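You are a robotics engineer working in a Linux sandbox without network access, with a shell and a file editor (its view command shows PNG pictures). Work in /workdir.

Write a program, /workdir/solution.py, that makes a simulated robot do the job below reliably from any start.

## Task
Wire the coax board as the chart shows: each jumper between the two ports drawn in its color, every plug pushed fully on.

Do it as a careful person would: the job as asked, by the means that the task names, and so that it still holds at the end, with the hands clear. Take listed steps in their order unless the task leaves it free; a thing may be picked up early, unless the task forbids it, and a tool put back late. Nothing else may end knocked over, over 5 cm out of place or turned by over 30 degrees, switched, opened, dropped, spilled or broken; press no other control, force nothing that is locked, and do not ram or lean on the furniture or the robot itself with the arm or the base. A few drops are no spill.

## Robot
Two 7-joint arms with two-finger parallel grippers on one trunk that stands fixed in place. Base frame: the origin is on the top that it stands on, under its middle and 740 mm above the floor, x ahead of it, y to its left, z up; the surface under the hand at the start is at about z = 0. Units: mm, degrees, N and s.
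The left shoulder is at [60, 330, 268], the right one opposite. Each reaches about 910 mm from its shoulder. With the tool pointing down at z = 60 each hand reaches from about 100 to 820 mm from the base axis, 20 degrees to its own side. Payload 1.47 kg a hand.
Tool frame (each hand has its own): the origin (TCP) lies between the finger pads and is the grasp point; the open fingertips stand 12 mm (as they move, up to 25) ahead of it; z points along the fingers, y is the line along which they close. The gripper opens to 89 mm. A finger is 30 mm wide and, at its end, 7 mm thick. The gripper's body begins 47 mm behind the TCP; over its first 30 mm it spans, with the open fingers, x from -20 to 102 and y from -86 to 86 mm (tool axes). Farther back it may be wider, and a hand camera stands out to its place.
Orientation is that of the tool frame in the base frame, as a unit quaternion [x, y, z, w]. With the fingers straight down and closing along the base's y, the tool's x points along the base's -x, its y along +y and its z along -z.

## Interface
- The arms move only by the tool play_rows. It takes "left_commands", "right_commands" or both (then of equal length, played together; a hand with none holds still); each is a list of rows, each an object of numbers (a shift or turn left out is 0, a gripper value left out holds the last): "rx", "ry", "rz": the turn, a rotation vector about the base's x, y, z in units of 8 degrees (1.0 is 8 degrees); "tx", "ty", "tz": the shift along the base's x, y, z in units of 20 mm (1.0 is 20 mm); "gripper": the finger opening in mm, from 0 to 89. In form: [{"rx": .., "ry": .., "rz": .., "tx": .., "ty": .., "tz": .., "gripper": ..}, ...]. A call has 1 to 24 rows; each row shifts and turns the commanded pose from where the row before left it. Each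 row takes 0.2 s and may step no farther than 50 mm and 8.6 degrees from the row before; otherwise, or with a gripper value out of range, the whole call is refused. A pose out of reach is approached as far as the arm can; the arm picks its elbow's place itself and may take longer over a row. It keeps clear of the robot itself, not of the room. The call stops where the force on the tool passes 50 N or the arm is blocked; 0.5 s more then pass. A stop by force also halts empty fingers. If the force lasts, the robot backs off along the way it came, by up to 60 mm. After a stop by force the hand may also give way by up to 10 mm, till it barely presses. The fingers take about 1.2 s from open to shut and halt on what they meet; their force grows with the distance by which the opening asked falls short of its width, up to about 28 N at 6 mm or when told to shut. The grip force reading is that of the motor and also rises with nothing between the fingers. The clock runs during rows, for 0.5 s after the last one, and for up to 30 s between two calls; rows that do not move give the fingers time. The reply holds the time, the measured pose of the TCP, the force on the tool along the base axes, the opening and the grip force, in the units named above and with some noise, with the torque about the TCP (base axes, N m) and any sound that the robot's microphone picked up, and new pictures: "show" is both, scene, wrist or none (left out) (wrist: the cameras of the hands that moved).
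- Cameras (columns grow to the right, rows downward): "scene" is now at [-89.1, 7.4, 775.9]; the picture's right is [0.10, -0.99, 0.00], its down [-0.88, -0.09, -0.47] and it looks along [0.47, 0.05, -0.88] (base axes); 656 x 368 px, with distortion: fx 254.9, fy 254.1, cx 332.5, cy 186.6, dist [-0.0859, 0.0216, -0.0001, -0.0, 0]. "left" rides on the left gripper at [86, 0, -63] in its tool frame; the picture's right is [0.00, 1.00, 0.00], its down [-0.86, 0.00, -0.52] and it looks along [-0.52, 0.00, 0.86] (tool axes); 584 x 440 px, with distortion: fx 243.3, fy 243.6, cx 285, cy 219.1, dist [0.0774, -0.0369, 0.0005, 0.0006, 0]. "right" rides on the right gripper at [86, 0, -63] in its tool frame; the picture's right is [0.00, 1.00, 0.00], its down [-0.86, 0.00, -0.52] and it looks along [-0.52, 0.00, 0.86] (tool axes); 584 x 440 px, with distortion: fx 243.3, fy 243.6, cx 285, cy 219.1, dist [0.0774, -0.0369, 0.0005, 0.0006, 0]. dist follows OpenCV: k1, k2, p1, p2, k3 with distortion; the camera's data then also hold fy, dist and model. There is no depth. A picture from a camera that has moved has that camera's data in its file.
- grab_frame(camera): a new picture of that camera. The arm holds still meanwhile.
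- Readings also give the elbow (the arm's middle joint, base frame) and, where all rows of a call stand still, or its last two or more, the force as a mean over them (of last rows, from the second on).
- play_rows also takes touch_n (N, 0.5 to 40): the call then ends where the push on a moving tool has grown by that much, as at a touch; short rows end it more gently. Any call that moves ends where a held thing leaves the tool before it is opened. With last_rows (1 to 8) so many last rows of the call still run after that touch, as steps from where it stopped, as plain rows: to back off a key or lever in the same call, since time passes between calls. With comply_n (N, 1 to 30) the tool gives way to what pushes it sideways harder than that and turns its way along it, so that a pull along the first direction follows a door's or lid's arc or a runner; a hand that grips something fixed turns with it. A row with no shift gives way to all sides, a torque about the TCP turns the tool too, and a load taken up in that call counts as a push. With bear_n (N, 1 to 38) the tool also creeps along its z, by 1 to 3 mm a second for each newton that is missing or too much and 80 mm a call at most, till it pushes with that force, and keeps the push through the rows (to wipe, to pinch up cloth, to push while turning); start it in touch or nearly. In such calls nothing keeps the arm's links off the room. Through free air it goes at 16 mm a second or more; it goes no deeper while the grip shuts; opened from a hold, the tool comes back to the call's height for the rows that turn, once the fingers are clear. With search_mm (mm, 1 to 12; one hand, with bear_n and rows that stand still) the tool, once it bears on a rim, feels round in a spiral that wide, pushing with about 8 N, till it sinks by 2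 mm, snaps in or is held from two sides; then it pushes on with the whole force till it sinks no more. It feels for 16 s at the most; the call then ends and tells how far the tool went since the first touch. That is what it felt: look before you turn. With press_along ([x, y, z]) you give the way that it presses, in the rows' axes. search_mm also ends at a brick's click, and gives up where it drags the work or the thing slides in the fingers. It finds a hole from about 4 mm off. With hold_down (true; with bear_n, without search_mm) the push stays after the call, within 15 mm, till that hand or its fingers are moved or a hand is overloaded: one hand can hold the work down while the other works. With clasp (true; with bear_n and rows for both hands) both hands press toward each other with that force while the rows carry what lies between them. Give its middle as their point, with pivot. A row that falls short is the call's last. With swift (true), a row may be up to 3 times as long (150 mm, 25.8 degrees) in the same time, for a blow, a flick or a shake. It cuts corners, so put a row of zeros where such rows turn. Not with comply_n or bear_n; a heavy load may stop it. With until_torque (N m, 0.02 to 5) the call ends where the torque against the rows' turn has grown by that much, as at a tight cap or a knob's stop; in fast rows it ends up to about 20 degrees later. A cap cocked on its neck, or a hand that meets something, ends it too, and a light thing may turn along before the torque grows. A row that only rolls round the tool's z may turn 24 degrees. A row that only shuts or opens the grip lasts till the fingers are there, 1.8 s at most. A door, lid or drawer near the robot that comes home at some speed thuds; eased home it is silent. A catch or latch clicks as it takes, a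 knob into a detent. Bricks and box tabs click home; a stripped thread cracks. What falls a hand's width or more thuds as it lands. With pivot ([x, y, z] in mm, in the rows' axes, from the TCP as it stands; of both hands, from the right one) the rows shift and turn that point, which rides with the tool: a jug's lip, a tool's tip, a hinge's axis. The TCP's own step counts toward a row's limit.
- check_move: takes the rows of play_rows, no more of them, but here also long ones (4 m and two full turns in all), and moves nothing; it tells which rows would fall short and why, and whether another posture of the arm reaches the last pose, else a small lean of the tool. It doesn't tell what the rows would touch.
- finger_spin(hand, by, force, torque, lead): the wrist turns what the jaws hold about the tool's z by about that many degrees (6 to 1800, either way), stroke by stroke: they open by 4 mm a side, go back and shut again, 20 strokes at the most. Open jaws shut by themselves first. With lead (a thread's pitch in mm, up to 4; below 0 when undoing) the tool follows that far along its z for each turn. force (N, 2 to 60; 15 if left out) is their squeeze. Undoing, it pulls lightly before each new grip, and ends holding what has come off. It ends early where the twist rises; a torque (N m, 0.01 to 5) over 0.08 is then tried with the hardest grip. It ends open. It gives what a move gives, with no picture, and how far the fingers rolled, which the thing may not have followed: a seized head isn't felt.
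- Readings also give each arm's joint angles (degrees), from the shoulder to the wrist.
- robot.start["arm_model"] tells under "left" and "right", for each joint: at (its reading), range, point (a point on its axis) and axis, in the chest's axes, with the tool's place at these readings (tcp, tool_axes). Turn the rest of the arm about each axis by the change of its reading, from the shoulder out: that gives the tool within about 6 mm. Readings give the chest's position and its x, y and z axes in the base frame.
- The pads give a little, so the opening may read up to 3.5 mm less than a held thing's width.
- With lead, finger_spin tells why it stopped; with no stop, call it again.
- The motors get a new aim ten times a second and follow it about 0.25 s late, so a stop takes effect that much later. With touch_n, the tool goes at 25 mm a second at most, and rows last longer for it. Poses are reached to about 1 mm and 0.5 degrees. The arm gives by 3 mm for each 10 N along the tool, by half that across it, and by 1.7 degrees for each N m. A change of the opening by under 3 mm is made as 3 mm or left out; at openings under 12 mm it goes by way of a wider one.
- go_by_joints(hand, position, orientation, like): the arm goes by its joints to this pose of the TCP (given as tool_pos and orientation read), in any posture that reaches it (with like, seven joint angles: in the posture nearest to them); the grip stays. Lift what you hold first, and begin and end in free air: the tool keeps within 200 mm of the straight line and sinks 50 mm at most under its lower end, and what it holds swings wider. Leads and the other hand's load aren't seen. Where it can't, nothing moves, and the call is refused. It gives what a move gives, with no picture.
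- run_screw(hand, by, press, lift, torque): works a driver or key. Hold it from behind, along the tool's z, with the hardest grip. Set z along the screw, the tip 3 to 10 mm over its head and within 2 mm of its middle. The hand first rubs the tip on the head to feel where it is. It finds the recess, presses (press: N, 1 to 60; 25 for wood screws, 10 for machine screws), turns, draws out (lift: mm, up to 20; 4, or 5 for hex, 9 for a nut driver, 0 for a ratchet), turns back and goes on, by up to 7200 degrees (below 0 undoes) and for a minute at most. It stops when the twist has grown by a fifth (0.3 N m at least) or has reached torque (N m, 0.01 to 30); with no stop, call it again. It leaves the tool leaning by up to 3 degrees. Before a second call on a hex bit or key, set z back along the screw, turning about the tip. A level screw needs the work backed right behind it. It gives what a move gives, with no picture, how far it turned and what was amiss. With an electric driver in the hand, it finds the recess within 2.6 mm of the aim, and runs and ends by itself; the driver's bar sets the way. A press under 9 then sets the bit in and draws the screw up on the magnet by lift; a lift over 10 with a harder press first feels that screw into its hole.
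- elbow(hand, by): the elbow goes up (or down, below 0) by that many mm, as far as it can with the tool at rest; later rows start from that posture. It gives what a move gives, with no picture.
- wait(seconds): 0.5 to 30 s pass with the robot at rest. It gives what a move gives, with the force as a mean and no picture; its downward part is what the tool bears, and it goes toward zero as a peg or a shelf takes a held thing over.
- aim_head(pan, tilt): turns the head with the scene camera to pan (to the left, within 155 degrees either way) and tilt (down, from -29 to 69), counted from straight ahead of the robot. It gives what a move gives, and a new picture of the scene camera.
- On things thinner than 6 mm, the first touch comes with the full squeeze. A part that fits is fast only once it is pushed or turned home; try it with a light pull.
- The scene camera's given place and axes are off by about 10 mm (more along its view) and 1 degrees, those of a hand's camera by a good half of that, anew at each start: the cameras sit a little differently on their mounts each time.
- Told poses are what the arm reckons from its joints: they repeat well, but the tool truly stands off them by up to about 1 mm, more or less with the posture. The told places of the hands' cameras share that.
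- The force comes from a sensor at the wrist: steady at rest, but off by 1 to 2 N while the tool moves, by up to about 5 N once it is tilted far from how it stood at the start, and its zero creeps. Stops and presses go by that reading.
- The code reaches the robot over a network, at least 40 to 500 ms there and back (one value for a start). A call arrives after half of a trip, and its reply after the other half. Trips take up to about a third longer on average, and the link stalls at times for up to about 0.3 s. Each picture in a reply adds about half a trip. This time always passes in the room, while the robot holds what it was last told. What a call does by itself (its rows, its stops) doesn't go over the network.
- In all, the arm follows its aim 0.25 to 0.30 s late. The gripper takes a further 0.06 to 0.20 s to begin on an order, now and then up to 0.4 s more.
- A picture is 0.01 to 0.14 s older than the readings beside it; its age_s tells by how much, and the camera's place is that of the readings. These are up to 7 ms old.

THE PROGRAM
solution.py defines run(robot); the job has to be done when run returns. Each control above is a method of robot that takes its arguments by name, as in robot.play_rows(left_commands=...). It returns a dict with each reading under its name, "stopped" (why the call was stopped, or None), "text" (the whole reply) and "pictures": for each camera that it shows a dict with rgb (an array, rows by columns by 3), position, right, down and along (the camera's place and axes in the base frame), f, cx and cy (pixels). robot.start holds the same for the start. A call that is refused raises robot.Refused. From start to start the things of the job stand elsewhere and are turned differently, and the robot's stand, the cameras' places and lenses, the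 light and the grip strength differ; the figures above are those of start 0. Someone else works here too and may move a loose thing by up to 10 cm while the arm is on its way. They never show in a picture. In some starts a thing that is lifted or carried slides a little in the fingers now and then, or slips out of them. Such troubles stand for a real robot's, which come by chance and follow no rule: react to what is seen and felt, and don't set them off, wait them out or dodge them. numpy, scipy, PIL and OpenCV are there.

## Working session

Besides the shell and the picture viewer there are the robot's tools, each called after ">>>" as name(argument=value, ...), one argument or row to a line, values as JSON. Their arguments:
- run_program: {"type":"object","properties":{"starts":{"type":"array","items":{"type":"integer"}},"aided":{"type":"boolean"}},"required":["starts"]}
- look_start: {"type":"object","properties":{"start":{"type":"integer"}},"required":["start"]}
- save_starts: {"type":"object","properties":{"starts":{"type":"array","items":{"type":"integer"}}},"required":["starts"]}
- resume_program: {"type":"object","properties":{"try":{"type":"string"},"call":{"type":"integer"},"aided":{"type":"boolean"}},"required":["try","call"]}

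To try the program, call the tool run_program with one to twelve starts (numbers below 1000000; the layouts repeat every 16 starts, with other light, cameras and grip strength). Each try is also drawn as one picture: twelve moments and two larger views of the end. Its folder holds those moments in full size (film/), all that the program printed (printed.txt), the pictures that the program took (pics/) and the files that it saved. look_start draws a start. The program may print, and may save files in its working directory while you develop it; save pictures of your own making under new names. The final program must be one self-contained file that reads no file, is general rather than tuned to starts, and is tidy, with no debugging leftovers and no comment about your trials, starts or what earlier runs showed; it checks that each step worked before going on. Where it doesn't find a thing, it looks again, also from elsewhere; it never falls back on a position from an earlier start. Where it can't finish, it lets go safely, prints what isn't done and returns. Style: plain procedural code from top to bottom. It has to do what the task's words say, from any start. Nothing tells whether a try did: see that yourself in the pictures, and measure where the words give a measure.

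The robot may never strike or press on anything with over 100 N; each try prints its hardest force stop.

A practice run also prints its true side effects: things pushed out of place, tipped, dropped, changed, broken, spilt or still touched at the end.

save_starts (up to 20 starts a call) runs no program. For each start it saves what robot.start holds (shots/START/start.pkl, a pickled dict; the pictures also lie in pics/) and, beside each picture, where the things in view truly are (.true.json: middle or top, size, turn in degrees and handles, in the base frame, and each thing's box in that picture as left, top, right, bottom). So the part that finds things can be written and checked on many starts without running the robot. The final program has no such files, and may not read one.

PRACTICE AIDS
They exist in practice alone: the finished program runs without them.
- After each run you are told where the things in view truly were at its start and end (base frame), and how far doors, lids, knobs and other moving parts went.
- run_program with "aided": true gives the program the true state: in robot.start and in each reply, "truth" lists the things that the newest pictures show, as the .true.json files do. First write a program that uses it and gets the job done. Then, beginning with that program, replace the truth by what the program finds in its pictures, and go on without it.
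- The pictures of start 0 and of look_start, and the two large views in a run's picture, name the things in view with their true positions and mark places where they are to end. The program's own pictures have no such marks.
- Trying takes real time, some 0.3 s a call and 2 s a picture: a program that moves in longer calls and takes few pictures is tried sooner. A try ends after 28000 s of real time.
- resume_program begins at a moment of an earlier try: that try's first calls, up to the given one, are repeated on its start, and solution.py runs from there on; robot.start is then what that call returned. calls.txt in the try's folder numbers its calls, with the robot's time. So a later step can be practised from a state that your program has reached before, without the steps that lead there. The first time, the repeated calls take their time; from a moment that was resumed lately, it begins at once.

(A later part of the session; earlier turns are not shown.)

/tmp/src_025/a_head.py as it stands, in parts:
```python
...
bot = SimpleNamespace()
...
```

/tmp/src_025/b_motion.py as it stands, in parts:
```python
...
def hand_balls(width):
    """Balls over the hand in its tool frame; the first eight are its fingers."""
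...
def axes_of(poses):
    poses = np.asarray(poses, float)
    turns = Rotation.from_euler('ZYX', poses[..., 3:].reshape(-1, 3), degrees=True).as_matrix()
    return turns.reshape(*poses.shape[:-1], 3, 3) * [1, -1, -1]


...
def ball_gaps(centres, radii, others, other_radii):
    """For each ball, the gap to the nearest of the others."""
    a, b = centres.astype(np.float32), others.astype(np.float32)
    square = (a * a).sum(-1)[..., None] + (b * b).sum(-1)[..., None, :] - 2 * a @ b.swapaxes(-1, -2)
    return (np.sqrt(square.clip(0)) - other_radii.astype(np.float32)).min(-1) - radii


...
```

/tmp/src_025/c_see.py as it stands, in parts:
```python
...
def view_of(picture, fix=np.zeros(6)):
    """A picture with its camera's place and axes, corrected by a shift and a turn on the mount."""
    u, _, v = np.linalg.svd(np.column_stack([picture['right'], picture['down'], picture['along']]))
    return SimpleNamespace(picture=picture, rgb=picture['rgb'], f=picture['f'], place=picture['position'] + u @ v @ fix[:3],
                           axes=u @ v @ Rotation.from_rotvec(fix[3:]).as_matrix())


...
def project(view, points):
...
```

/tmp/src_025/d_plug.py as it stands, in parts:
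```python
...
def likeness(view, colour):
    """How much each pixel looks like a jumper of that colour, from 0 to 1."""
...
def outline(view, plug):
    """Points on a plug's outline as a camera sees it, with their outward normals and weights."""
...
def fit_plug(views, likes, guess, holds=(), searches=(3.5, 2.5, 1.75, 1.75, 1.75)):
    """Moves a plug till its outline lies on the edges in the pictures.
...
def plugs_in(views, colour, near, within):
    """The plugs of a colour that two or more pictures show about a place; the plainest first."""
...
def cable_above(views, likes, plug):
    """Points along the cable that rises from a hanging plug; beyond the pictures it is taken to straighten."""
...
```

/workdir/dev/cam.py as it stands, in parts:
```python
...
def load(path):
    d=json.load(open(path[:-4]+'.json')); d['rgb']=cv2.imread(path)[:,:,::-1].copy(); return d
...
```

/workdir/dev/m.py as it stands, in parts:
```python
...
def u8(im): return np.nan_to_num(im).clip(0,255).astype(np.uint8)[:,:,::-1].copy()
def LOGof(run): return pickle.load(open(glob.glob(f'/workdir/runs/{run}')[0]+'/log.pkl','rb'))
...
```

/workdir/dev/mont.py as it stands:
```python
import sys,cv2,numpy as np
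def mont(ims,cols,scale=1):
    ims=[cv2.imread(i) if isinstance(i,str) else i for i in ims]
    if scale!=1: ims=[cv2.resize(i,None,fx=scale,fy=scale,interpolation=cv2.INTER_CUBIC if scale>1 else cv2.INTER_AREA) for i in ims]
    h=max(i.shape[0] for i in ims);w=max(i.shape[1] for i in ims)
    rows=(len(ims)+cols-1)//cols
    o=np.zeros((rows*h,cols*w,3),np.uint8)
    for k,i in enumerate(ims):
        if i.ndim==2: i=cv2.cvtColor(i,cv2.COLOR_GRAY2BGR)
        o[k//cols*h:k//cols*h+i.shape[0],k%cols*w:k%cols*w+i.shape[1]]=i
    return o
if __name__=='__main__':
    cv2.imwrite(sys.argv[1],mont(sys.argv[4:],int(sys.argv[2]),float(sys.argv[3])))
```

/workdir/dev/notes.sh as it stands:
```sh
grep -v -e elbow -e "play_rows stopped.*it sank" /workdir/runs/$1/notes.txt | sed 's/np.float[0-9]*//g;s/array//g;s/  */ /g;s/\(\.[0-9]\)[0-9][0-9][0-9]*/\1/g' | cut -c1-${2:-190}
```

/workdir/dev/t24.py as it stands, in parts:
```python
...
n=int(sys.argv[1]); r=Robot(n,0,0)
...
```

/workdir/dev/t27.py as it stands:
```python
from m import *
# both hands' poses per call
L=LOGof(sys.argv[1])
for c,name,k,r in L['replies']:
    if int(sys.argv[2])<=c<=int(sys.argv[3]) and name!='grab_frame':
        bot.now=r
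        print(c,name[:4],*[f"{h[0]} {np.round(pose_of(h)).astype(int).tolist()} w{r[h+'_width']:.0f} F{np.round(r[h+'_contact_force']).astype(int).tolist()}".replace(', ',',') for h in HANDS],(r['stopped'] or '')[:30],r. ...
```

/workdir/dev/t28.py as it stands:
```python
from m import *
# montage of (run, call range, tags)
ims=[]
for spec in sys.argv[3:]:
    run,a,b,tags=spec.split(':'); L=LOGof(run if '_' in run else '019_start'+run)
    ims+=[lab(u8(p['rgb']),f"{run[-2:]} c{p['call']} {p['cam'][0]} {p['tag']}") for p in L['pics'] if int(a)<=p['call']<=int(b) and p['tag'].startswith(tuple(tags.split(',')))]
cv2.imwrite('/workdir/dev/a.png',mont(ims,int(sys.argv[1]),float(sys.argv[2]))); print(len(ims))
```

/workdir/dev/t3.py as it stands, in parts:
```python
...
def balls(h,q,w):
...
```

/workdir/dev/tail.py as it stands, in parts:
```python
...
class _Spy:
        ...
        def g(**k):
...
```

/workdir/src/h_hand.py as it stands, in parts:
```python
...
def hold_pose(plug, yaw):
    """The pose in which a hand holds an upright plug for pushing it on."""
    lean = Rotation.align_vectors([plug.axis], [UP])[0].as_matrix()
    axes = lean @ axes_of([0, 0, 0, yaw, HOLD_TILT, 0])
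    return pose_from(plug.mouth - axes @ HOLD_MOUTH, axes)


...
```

View /workdir/dev/a.png

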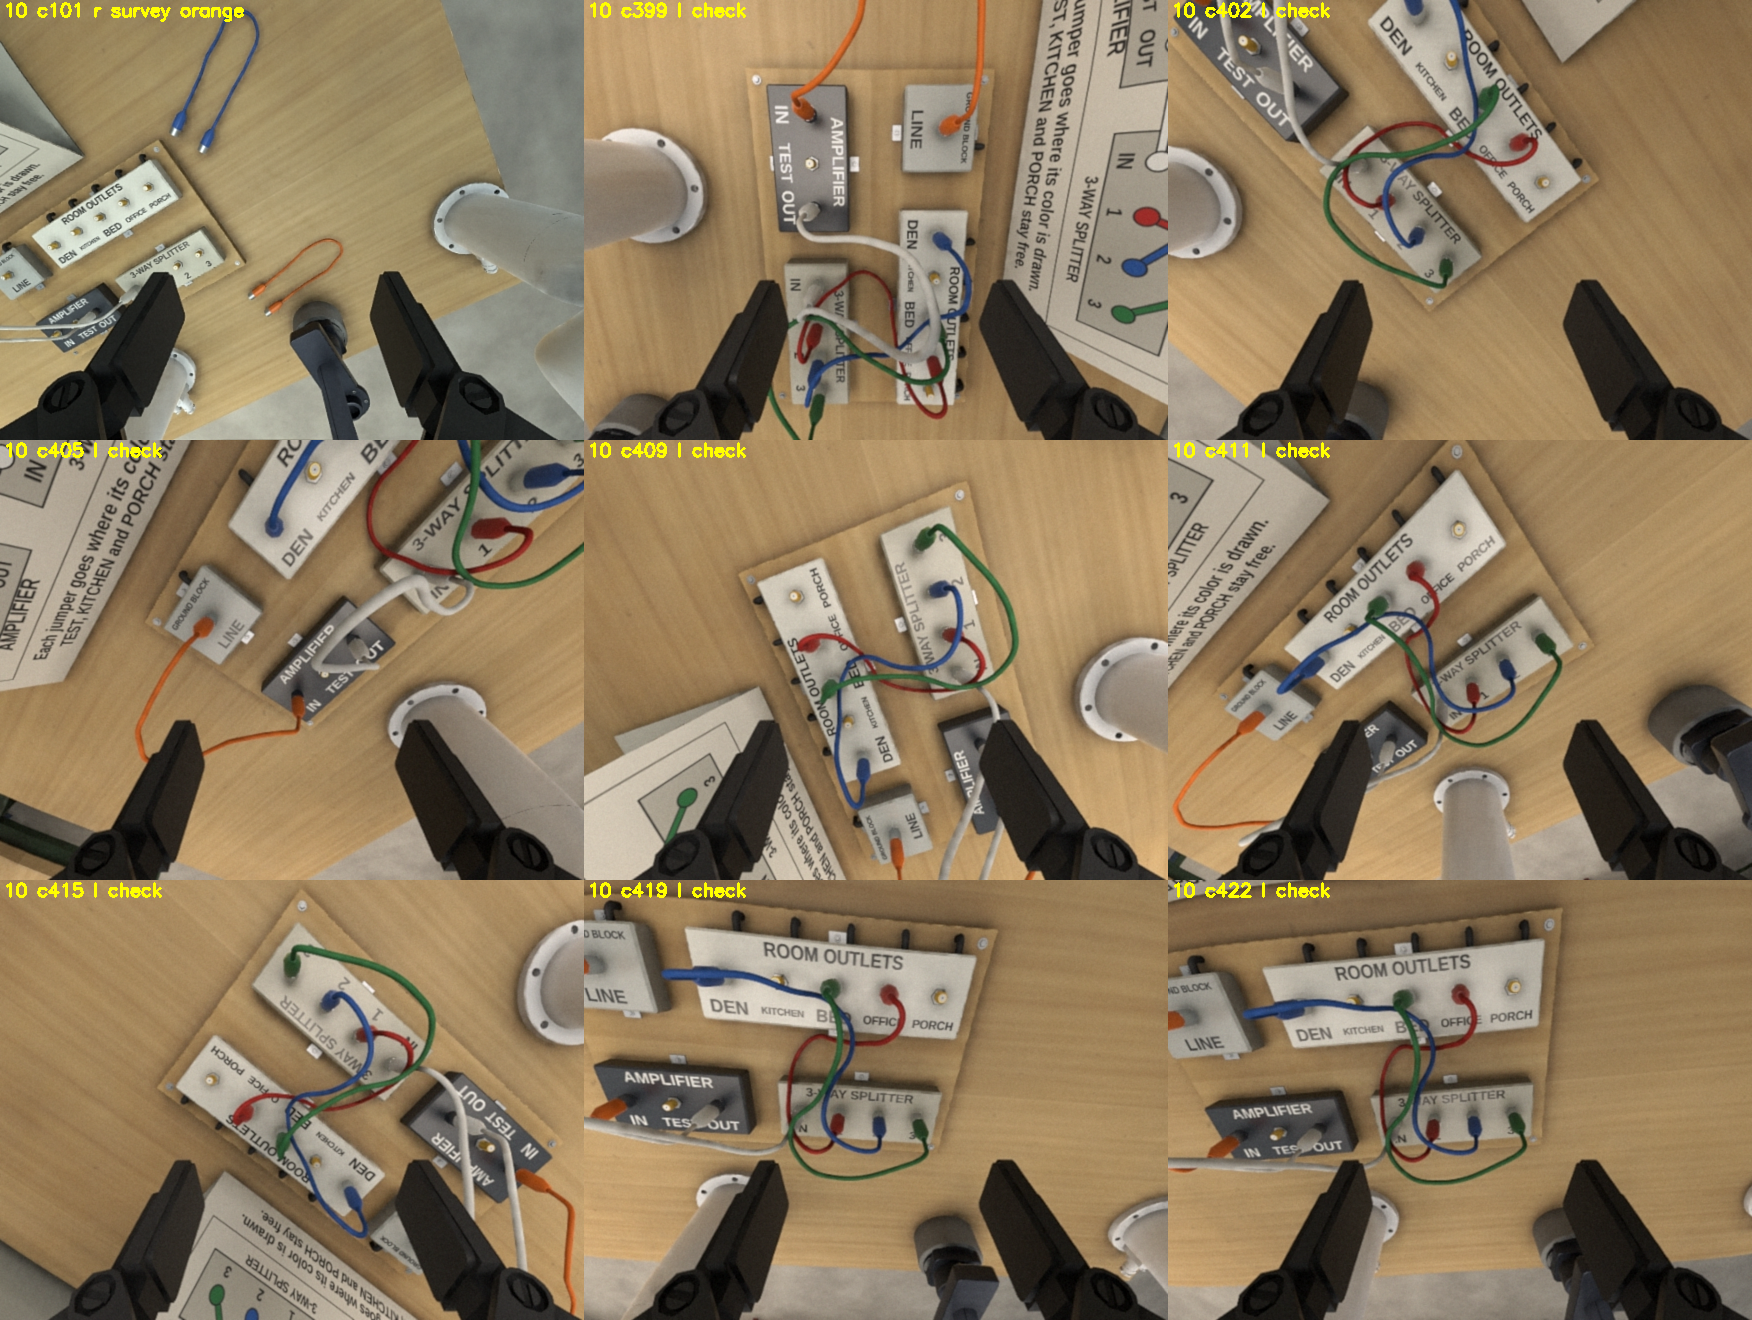

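```bash
cd /workdir; sh dev/notes.sh 026_start99 200 | sed -n '/^\[[4-9][0-9] /p;/^\[1[0-5][0-9] /p' | grep -E "close|pregrasp|picked|hang3" | cut -c1-200; python3 dev/t28.py 4 .75 026_start99:50:146:hang2,hang3
```

```text
[41 121s] pregrasp 18 -59.4 0 [-0.15 0.07 0. ] 0.9 0.9 ((0.0), ([ 2.58, 1.54, -0. ]))
[44 130s] picked 0.5 16.6 27.9
[55 165s] hang3 [-0.01 -0.05 0.14] [ 0.03 -0.08 1. ] -0.3 0.6
[72 201s] hang3 [-0.16 0.33 0.32] [-0.1 -0.03 0.99] 0.2 0.7
[94 283s] hang3 [-0.13 0.47 0.44] [-0.1 -0.08 0.99] 0.5 0.7
[116 367s] hang3 [-0.01 -0.05 -0.04] [-0.11 -0.08 0.99] 0.1 0.7
[144 468s] hang3 [0.12 0.21 0.29] [-0.11 -0.02 0.99] 0.5 0.8
12
```

View /workdir/dev/a.png

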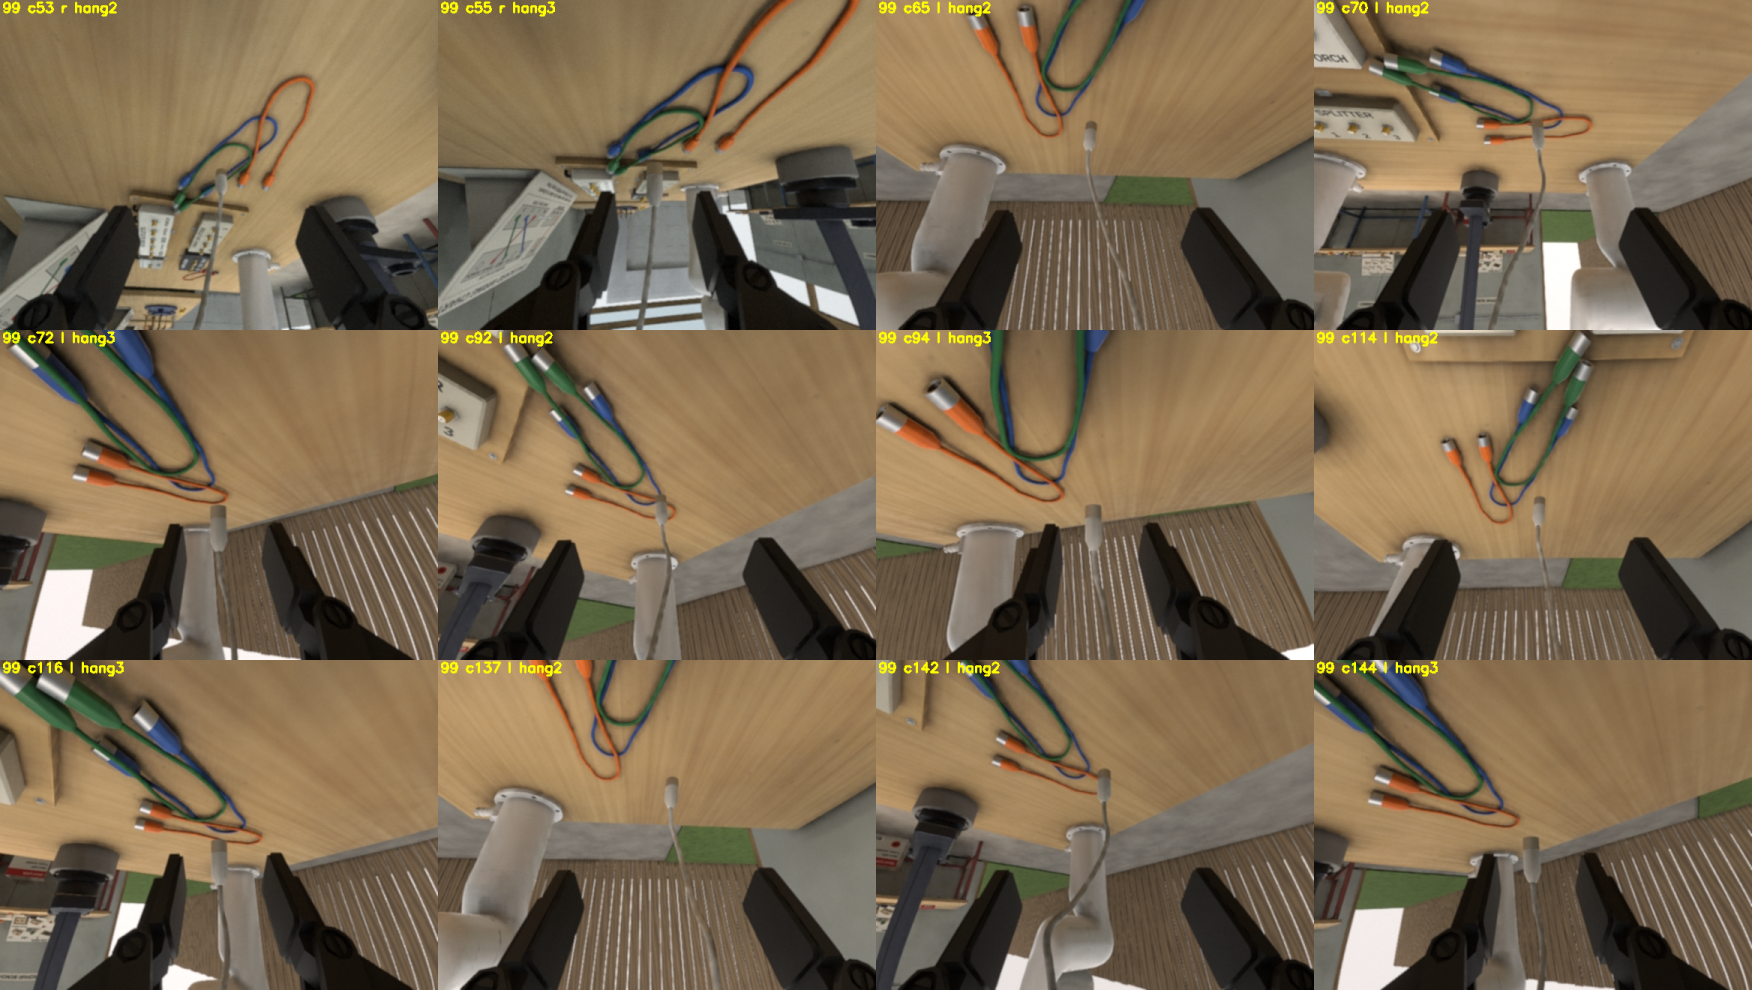

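```bash
cd /workdir/dev; cat m.py | head -40; cat > t30.py <<'E'
from m import *
run=sys.argv[1]; L=LOGof(run); ims=[]
for spec in sys.argv[3:]:
    cs=list(map(int,spec.split(',')))
    ps=[p for p in L['pics'] if p['call'] in cs]
    vars(bot).update(ps[0]['state']); hand=ps[0]['cam']
    views=[]
    for p in ps:
        v=view_of(p,bot.fix[hand]); v.white=bot.white[hand]; views.append(v)
    col=sys.argv[2]; likes=[likeness(v,col) for v in views]
    plugs=[p for p in plugs_in(views[:2],col,np.array([310,-115,80.]),150) if p.axis[2]>0]
    pl=plugs[0]; ag=fit_plug(views,likes,pl)
    print(spec,hand,ag.mouth,ag.axis,round(ag.fit,2),bot.fix[hand][:3],np.degrees(bot.fix[hand][3:]))
    for v,l in zip(views,likes):
        c=project(v,ag.middle); Z=7; R=28
        M=np.array([[Z,0,Z*R-Z*c[0]],[0,Z,Z*R-Z*c[1]]])
        im=cv2.warpAffine(u8(v.rgb),M,(2*Z*R,2*Z*R),flags=cv2.INTER_CUBIC)
        for q in project(v,outline(v,ag)[0]): cv2.circle(im,tuple(np.round(M@np.r_[q,1]).astype(int).tolist()),1,(0,0,255),-1)
        ims.append(im)
cv2.imwrite('a.png',mont(ims,6,.8))
E
python3 - <<'E'
import pickle
L=pickle.load(open('/workdir/runs/026_start99/log.pkl','rb'))
print([(p['call'],p['tag']) for p in L['pics'] if 60<p['call']<260 and 'hang' in p['tag']])
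E
```

```text
import sys,glob,pickle,time; sys.path.insert(0,'/workdir/dev')
exec(''.join(open(f).read() for f in sorted(glob.glob('/workdir/src/[a-y]_*.py'))))
from cam import pics,load
from mont import mont
np.set_printoptions(precision=2,suppress=True,linewidth=170)
def u8(im): return np.nan_to_num(im).clip(0,255).astype(np.uint8)[:,:,::-1].copy()
def LOGof(run): return pickle.load(open(glob.glob(f'/workdir/runs/{run}')[0]+'/log.pkl','rb'))
def setup(L,p):
    st=L['start']; bot.arms={h:build_arm(st,h) for h in HANDS} if 'arm_model' in st else None; bot.head=st['pictures']['scene']['position'] if 'scene' in st.get('pictures',{}) else (-95,30,775)
    bot.now=p['now']; bot.loose=[]
    for a,b in p['state'].items(): setattr(bot,a,b)
    if 'seated' in p['state']: bot.plugged=dict.fromkeys(bot.seated,True); bot.wiring=dict(orange=[6,12],white=[3,4],red=[2,8],blue=[1,11],green=[0,9])
    for h in (bot.held or {}).values():
        if h and not hasattr(h,'along'): h.along=18
    return view_of(p,bot.fix.get(p['cam'],np.zeros(6)))
def lab(im,s):
    im=np.ascontiguousarray(im); cv2.putText(im,str(s),(3,16),0,0.6,(0,255,255),2); return im
def draw_plug(im,v,plug,sc=1,col=(255,0,255)):
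    for u in project(v,outline(v,plug)[0]): cv2.circle(im,tuple(np.round((u+.5)*sc).astype(int).tolist()),1,col,-1)
def crop(v,plug,half=30,sc=4):
    im=cv2.resize(u8(v.rgb),None,fx=sc,fy=sc,interpolation=cv2.INTER_CUBIC); draw_plug(im,v,plug,sc)
    u=project(v,plug.mouth+22*plug.axis)*sc; r=int(half*v.f/length(v.place-plug.mouth)*sc)
    return cv2.resize(cv2.getRectSubPix(im,(2*r,2*r),tuple(map(float,u))),(300,300),interpolation=cv2.INTER_AREA)
[(63, 'hang1'), (65, 'hang2'), (68, 'hang1'), (70, 'hang2'), (72, 'hang3'), (90, 'hang1'), (92, 'hang2'), (94, 'hang3'), (112, 'hang1'), (114, 'hang2'), (116, 'hang3'), (135, 'hang1'), (137, 'hang2'), (140, 'hang1'), (142, 'hang2'), (144, 'hang3'), (199, 'hang1'), (201, 'hang2'), (203, 'hang3'), (213, 'hang1'), (215, 'hang2'), (218, 'hang1'), (220, 'hang2'), (222, 'hang3'), (249, 'hang1'), (251, 'hang2'), (253, 'hang3')]
```

```bash
cd /workdir/dev; python3 t30.py 026_start99 white 68,70,72 90,92,94 112,114,116 140,142,144 199,201,203 218,220,222
```

```text
68,70,72 left [ 307.32 -119.61   62.11] [-0.1  -0.03  0.99] 0.74 [-6.88  0.01 10.59] [-0.22  0.51  0.45]Traceback (most recent call last):
  File "/workdir/dev/t30.py", line 12, in <module>
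    pl=plugs[0]; ag=fit_plug(views,likes,pl)
       ~~~~~^^^
IndexError: list index out of range
```

View /workdir/dev/a.png

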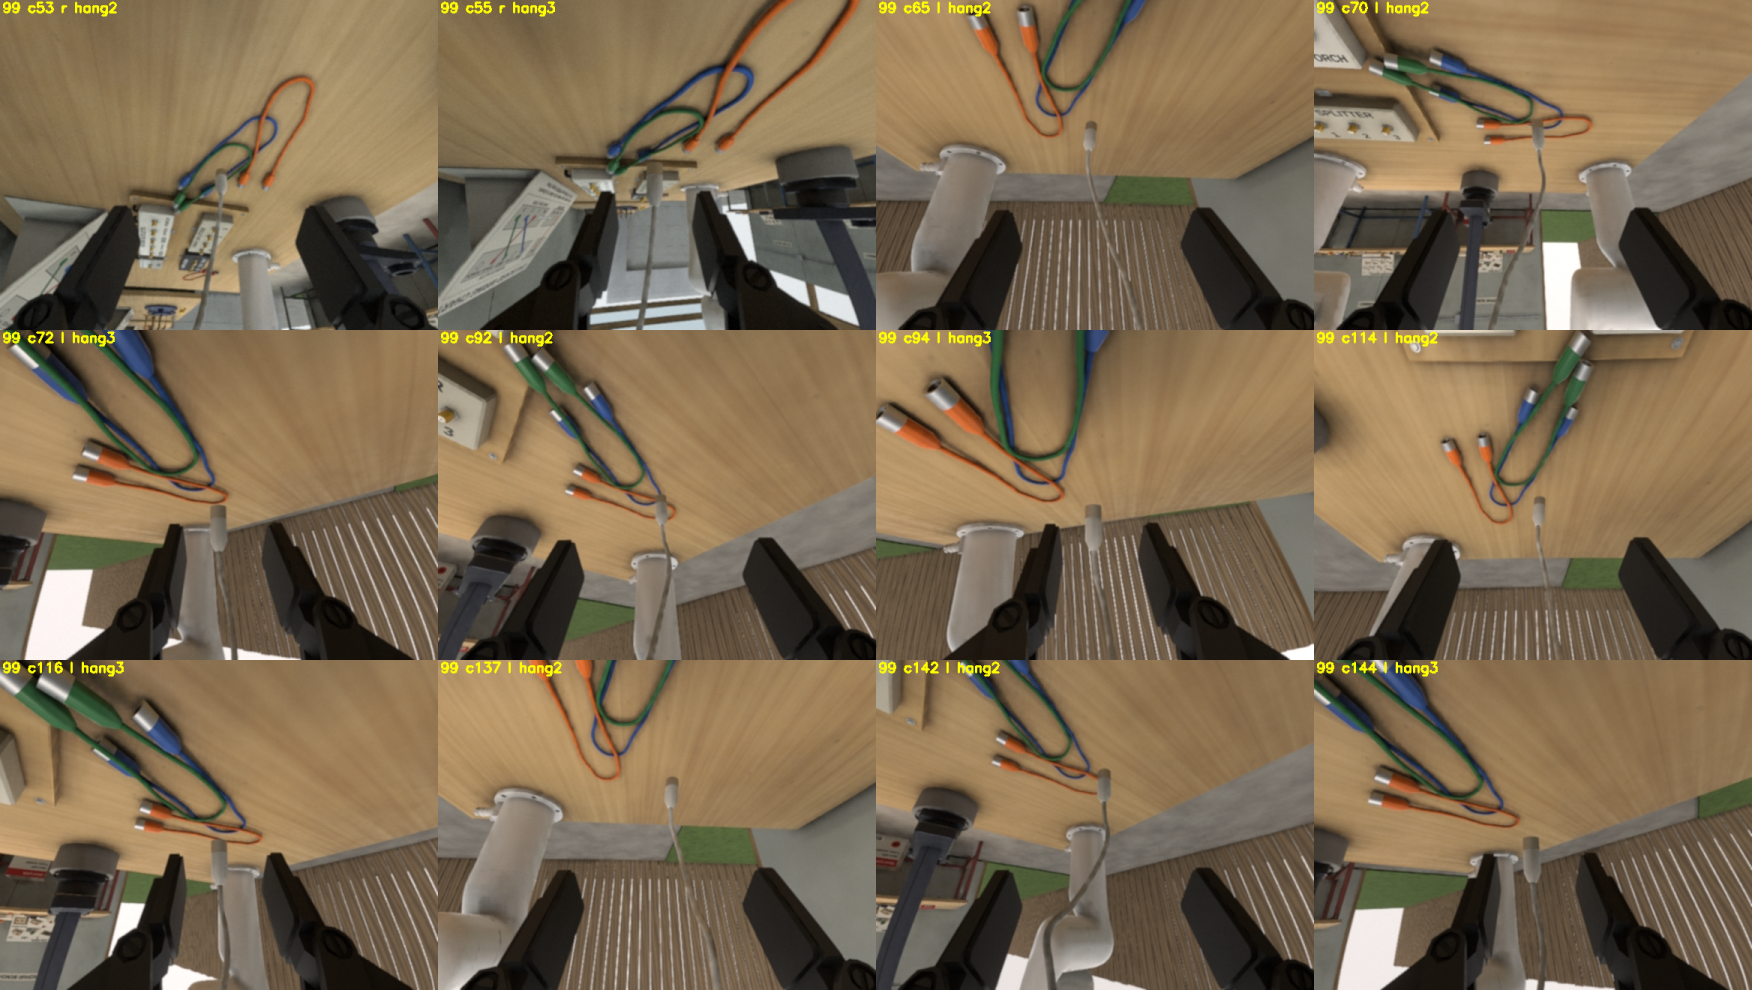

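```bash
cd /workdir/dev; python3 - <<'E'
s=open('t30.py').read()
s=s.replace("np.array([310,-115,80.])","near")
s=s.replace("    col=sys.argv[2]","    near=np.array(re.search(r'hang \\w+ \\[([^]]*)',[n for n in L['notes'] if n.startswith(f'[{cs[1]} ') and ' hang ' in n][0]).group(1).split(),float)\n    col=sys.argv[2]").replace("from m import *","from m import *\nimport re")
open('t30.py','w').write(s)
E
python3 t30.py 026_start99 white 68,70,72 90,92,94 112,114,116 140,142,144 199,201,203 218,220,222
```

```text
68,70,72 left [ 307.34 -119.6    62.12] [-0.1  -0.03  0.99] 0.74 [-6.88  0.01 10.59] [-0.22  0.51  0.45]
90,92,94 left [ 312.8  -123.81   63.78] [-0.1  -0.08  0.99] 0.74 [-6.88  0.01 10.59] [-0.22  0.51  0.45]
112,114,116 left [309.73 -88.13  63.49] [-0.11 -0.08  0.99] 0.78 [-6.88  0.01 10.59] [-0.22  0.51  0.45]
140,142,144 left [ 339.22 -130.12   88.35] [-0.11 -0.02  0.99] 0.82 [-6.88  0.01 10.59] [-0.22  0.51  0.45]
199,201,203 left [ 361.25 -135.35   79.02] [-0.1  -0.04  0.99] 0.77 [-6.88  0.01 10.59] [-0.22  0.51  0.45]
218,220,222 right [ 339.34 -105.35   76.95] [-0.65 -0.03  0.76] 0.95 [-1.99  2.93  6.44] [ 0.36 -0.08  0.02]
```

View /workdir/dev/a.png

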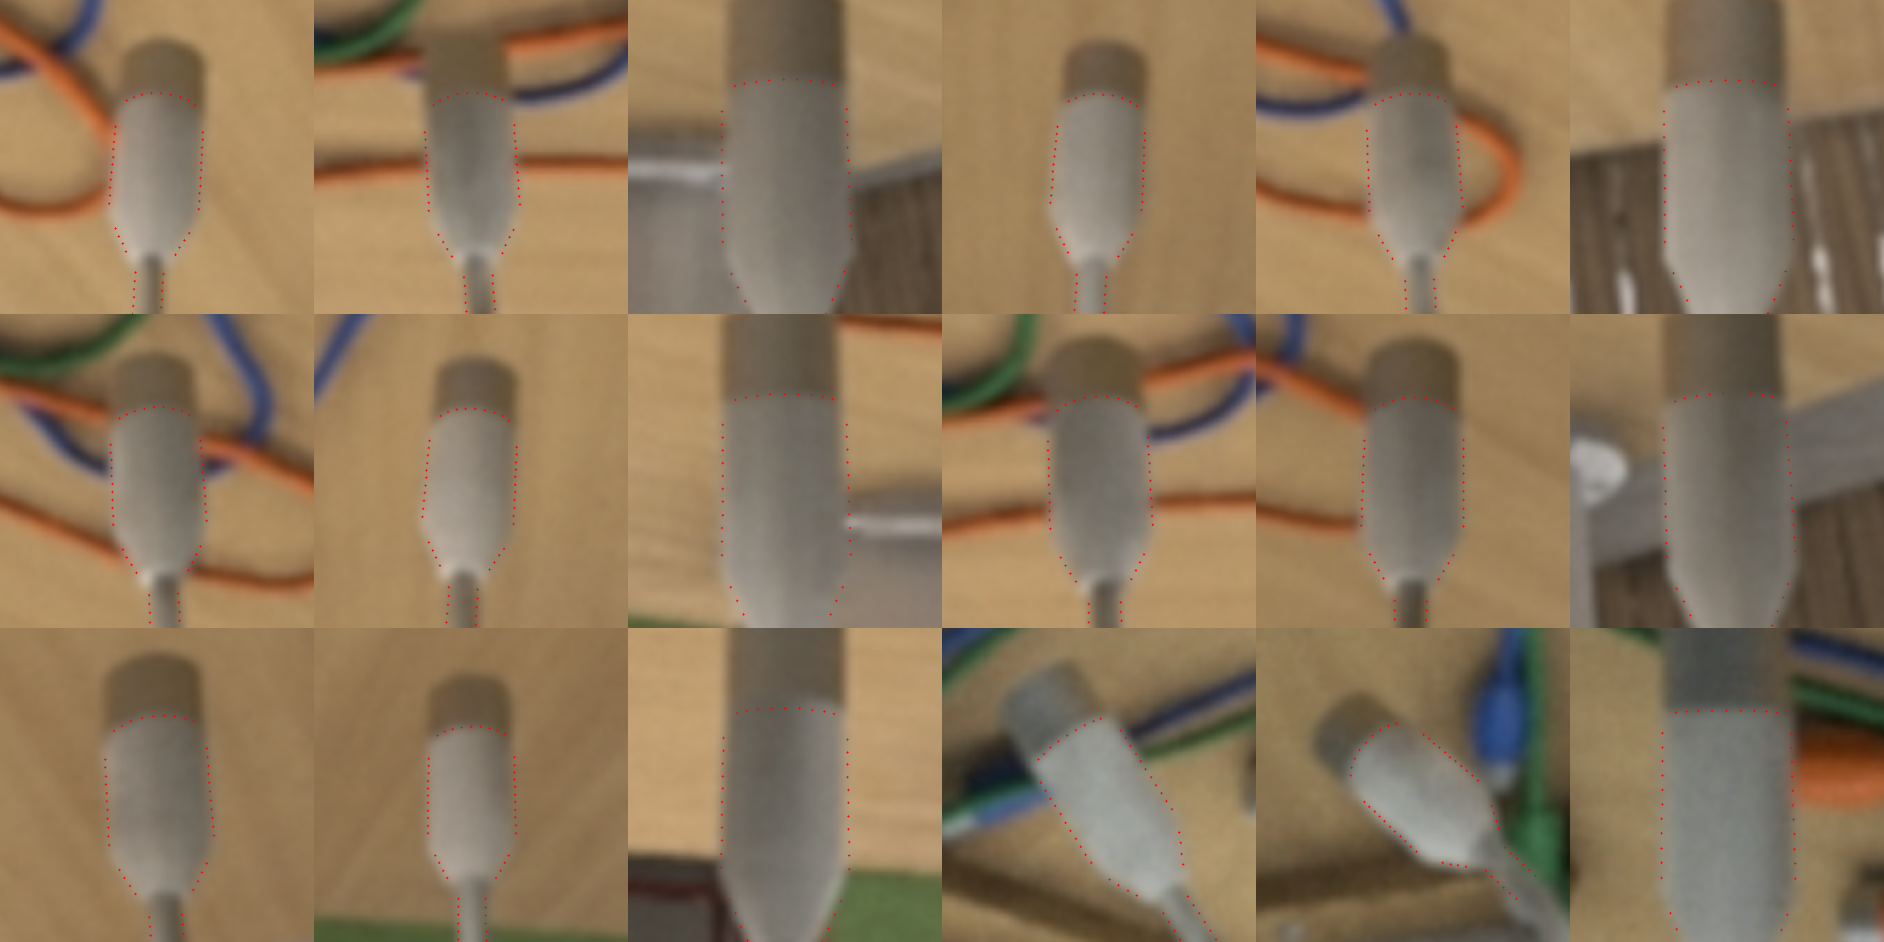

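```bash
cd /workdir; python3 dev/t27.py 026_start99 42 82 | cut -c1-150; ls runs/026_start99/film | tr '\n' ' '; python3 - <<'E'
import pickle
L=pickle.load(open('/workdir/runs/026_start99/log.pkl','rb'))
for c,n,k,r in L['replies']:
    if c in (79,81,101,103,123,125,151,237,239): print(c,r['stopped'][:230], r['left_wrist_torque'])
E
```

```text
42 play l [330,545,46,-59,0,0] w24 F[0,0,0] r [370,-443,420,-120,0,0] w89 F[-1,0,0]  
43 play l [330,545,27,-59,0,0] w24 F[0,0,0] r [370,-443,420,-120,0,0] w89 F[0,0,0]  
44 play l [330,545,27,-59,0,0] w17 F[0,0,0] r [370,-443,420,-120,0,0] w89 F[-1,0,0]  
45 play l [337,512,470,-59,0,0] w16 F[0,0,-1] r [370,-443,420,-120,0,0] w89 F[0,0,0]  
46 play l [367,153,470,-12,9,0] w16 F[0,0,0] r [370,-443,420,-120,0,0] w89 F[-1,0,0]  
47 play l [322,-24,394,80,25,0] w14 F[0,0,0] r [370,-443,420,-120,0,0] w89 F[0,0,0]  thud, thud
48 go_b l [323,-23,393,80,25,0] w14 F[0,0,0] r [370,-443,420,-120,0,0] w89 F[-1,0,0]  
49 play l [322,-23,393,80,25,0] w14 F[0,0,0] r [385,-146,186,-25,15,0] w89 F[-1,0,1]  
50 wait l [322,-23,393,80,25,0] w14 F[0,0,0] r [384,-146,186,-25,15,0] w89 F[-1,0,1]  
52 play l [322,-23,393,80,25,0] w14 F[0,0,0] r [328,-192,185,-74,15,0] w89 F[0,0,1]  
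54 play l [322,-23,393,80,25,0] w14 F[0,0,0] r [310,-168,114,-81,43,-1] w46 F[0,0,1]  
56 play l [322,-23,393,80,25,0] w14 F[0,0,0] r [300,-114,88,-81,43,-1] w46 F[0,-1,1]  
57 play l [322,-23,393,80,25,0] w14 F[0,0,0] r [300,-114,88,-81,43,-1] w15 F[0,0,1]  
58 play l [352,-81,125,35,15,0] w14 F[0,0,0] r [319,-174,356,-80,25,0] w14 F[-1,0,0]  
59 play l [353,-81,125,35,15,0] w60 F[0,0,0] r [319,-175,356,-80,25,0] w14 F[-1,0,0]  
60 play l [410,-39,125,35,15,0] w60 F[0,0,1] r [319,-175,356,-80,25,0] w14 F[-1,0,0]  
61 play l [372,-68,213,35,30,0] w89 F[0,0,0] r [319,-175,356,-80,25,0] w14 F[-1,0,0]  
62 wait l [372,-68,214,35,30,0] w89 F[0,0,0] r [319,-175,356,-80,25,0] w14 F[0,0,0]  
64 play l [302,-34,213,95,30,0] w89 F[0,0,0] r [319,-175,356,-80,25,0] w14 F[-1,0,1]  
66 play l [341,-41,213,65,30,0] w89 F[0,0,0] r [319,-175,356,-80,25,0] w14 F[0,0,0]  
67 wait l [340,-41,213,65,30,0] w89 F[0,0,0] r [319,-175,356,-80,25,0] w14 F[-1,0,0]  
69 play l [387,-105,213,5,30,0] w89 F[-1,0,0] r [319,-175,356,-80,25,0] w14 F[-1,0,0]  
71 play l [343,-74,122,48,33,-4] w46 F[0,0,0] r [319,-175,356,-80,25,0] w14 F[-1,0,0]  
73 play l [309,-114,97,48,33,-4] w46 F[0,0,0] r [319,-175,356,-80,25,0] w14 F[-1,0,0]  
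74 play l [309,-114,97,48,33,-4] w15 F[0,0,0] r [319,-175,356,-80,25,0] w14 F[-1,0,0]  
75 play l [322,-28,276,80,38,0] w15 F[0,0,0] r [322,-195,275,-80,38,0] w14 F[0,0,0]  
76 play l [266,338,275,65,38,0] w15 F[0,0,0] r [268,205,275,-50,37,0] w14 F[0,0,1]  
77 play l [257,319,101,65,38,0] w15 F[0,0,0] r [256,220,102,-50,38,0] w14 F[0,0,0]  
78 play l [256,320,88,65,37,0] w15 F[0,0,0] r [256,220,102,-50,38,0] w14 F[0,0,0]  
79 play l [259,320,68,61,37,0] w14 F[-1,9,7] r [256,220,102,-50,38,0] w14 F[0,0,0]  
80 play l [253,314,85,65,35,-1] w14 F[0,0,0] r [256,220,102,-50,38,0] w14 F[0,0,0]  
81 play l [253,316,68,62,36,-2] w14 F[0,0,1] r [256,220,102,-50,38,0] w14 F[0,0,0] stopped in row 3 (left hand):  
82 play l [253,315,97,62,36,-2] w14 F[0,0,0] r [256,220,102,-50,38,0] w14 F[0,0,1]  
00_0s.png 01_57s.png 02_97s.png 03_168s.png 04_283s.png 05_403s.png 06_624s.png 07_817s.png 08_1011s.png 09_1248s.png 10_1462s.png 11_1724s.png Traceback (most recent call last):
  File "<stdin>", line 4, in <module>
TypeError: 'NoneType' object is not subscriptable
```

```bash
cd /workdir; python3 - <<'E'
import pickle
for run,cs in (('026_start99',(79,81,101,103,123,125,151,230,237,239)),('025_start82',(156,159)),('026_start101',(75,82))):
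  L=pickle.load(open(f'/workdir/runs/{run}/log.pkl','rb'))
  for c,n,k,r in L['replies']:
    if c in cs: print(c,[l for l in r['text'].split('\n') if not l.startswith(('left','right','time','chest','head'))], r['left_wrist_torque'])
E
cat runs/026_start99/calls.txt | sed -n 79,82p | cut -c1-200; python3 -c "
import cv2,numpy as np
a=[cv2.imread('/workdir/runs/026_start99/film/'+f) for f in ('04_283s.png','05_403s.png')]
print(a[0].shape); cv2.imwrite('/workdir/dev/a.png',np.hstack(a))"
```

```text
79 ['the left tool went since the first touch: [1.7, -0.1, -1.8]'] [0.13, 0.16, -0.13]
81 ['the left tool went since the first touch: [-0.6, 0.7, -0.9]', 'stopped in row 3 (left hand): it sank and bears again, or is held from two sides; the commanded pose is now the measured one'] [0.1, -0.01, -0.04]
101 ['the left tool went since the first touch: [-1.9, -2.7, -1.9]', 'stopped in row 3 (left hand): it sank and bears again, or is held from two sides; the commanded pose is now the measured one'] [0.05, 0.0, -0.05]
103 ['the left tool went since the first touch: [-2.9, -3.8, -1.5]'] [0.07, -0.04, -0.01]
123 ['the left tool went since the first touch: [-0.5, 0.6, -0.6]'] [-0.14, 0.06, 0.14]
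125 ['the left tool went since the first touch: [4.7, -1.7, -0.7]'] [0.24, 0.1, -0.2]
151 ['the left tool went since the first touch: [2.2, 2.1, -1.6]', 'stopped in row 3 (left hand): it sank and bears again, or is held from two sides; the commanded pose is now the measured one'] [0.08, -0.04, -0.03]
230 ['the left tool went since the first touch: [0.2, 0.2, -2.6]', 'stopped in row 3 (left hand): it sank and bears again, or is held from two sides; the commanded pose is now the measured one'] [0.21, 0.01, -0.06]
237 ['the right tool went since the first touch: [-3.8, 2.2, -10.3]', 'stopped in row 3 (right hand): it sank and bears again, or is held from two sides; the commanded pose is now the measured one'] [0.1, -0.01, -0.03]
239 ['the right tool went since the first touch: [-3.5, 1.9, -10.3]', 'stopped in row 3 (right hand): it sank and bears again, or is held from two sides; the commanded pose is now the measured one'] [0.12, 0.01, -0.05]
156 ['the right tool went since the first touch: [-6.9, 5.0, -13.1]', 'stopped in row 3 (right hand): it sank and bears again, or is held from two sides; the commanded pose is now the measured one'] [-0.04, 0.19, -0.14]
159 ['the right tool went since the first touch: [0.6, -5.3, -2.9]', 'stopped in row 3 (right hand): it sank and bears again, or is held from two sides; the commanded pose is now the measured one'] [-0.05, 0.17, -0.13]
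75 ['the left tool went since the first touch: [0.4, -0.4, -2.8]', 'stopped in row 3 (left hand): it sank and bears again, or is held from two sides; the commanded pose is now the measured one'] [0.02, -0.01, -0.01]
82 ['the right tool went since the first touch: [0.3, 0.0, -3.1]'] [0.0, 0.0, 0.0]
79 237.5 s play_rows
80 239.4 s play_rows
81 251.2 s play_rows
82 254.5 s play_rows
(400, 640, 3)
```

View /workdir/dev/a.png

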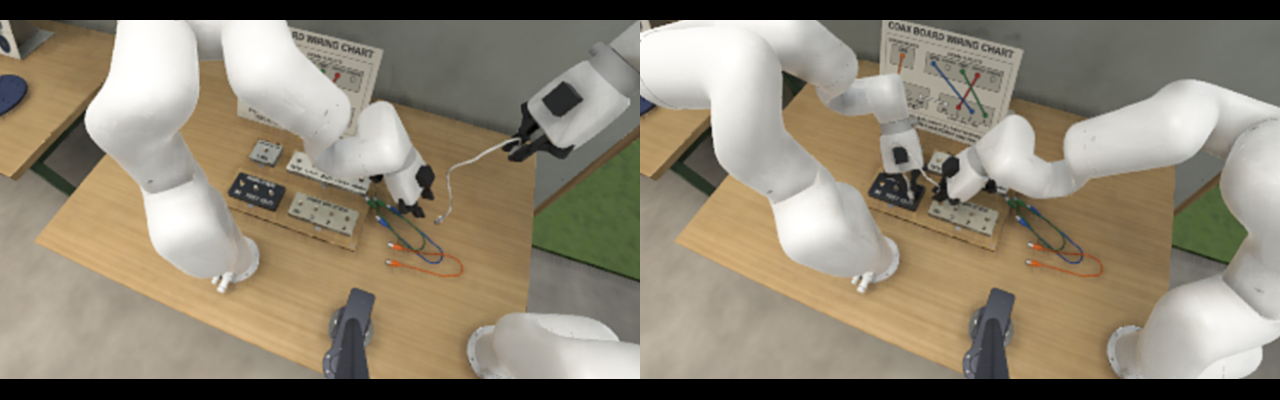

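```bash
cd /workdir/dev; cat > t31.py <<'E'
from m import *
import re
run=sys.argv[1]; L=LOGof(run); ims=[]
for spec in sys.argv[3:]:
    cs=list(map(int,spec.split(',')))
    ps=[p for p in L['pics'] if p['call'] in cs]
    vars(bot).update(ps[0]['state']); hand=ps[0]['cam']
    views=[]
    for p in ps:
        v=view_of(p,bot.fix[hand]); v.white=bot.white[hand]; views.append(v)
    near=np.array(re.search(r'hang \w+ \[([^]]*)',[n for n in L['notes'] if n.startswith(f'[{cs[1]} ') and ' hang ' in n][0]).group(1).split(),float)
    yaw=float([n for n in L['notes'] if n.startswith(f'[{cs[1]} ') and ' near ' in n][0].split()[3])
    col=sys.argv[2]; likes=[likeness(v,col) for v in views]
    pl=[p for p in plugs_in(views[:2],col,near,150) if p.axis[2]>0][0]
    cable=cable_above(views[:2],likes[:2],pl); g=hold_pose(pl,yaw); balls=hand_balls(46)[8:]
    print(spec,yaw,ball_gaps((cable-g[:3])@axes_of(g),0,balls[:,:3],balls[:,3]).round())
    for v in views:
        im=cv2.resize(u8(v.rgb),None,fx=1.5,fy=1.5,interpolation=cv2.INTER_CUBIC)
        for q in project(v,cable): cv2.circle(im,tuple(np.round((q+.5)*1.5).astype(int).tolist()),2,(0,0,255),-1)
        ims.append(im[160:,240:660])
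cv2.imwrite('a.png',mont(ims,6,.75))
E
python3 t31.py 026_start99 white 68,70,72 90,92,94 112,114,116 140,142,144 199,201,203 218,220,222
```

```text
68,70,72 50.0 [26. 25. 25. 24. 27. 27. 19. 12. 12. 12. 14. 20. 27. 35. 45.]
90,92,94 80.0 [26. 24. 25. 22. 19. 19. 12.  7.  3.  3.  8. 16. 26. 36. 47.]
112,114,116 35.0 [26. 24. 24. 23. 22. 22. 12.  4.  7.  6. 11. 18. 27. 37. 47.]
140,142,144 50.0 [26. 23. 26. 27. 28. 32. 31. 33. 32. 34. 38. 44. 51. 65. 76.]
199,201,203 5.0 [26. 24. 24. 19. 15. 14.  8.  1.  3. 10. 22. 36. 47. 58. 69.]
218,220,222 -35.0 [26. 23. 23. 18. 11.  6.  7.  2.  6.  5.  8. 13. 21. 27. 32.]
```

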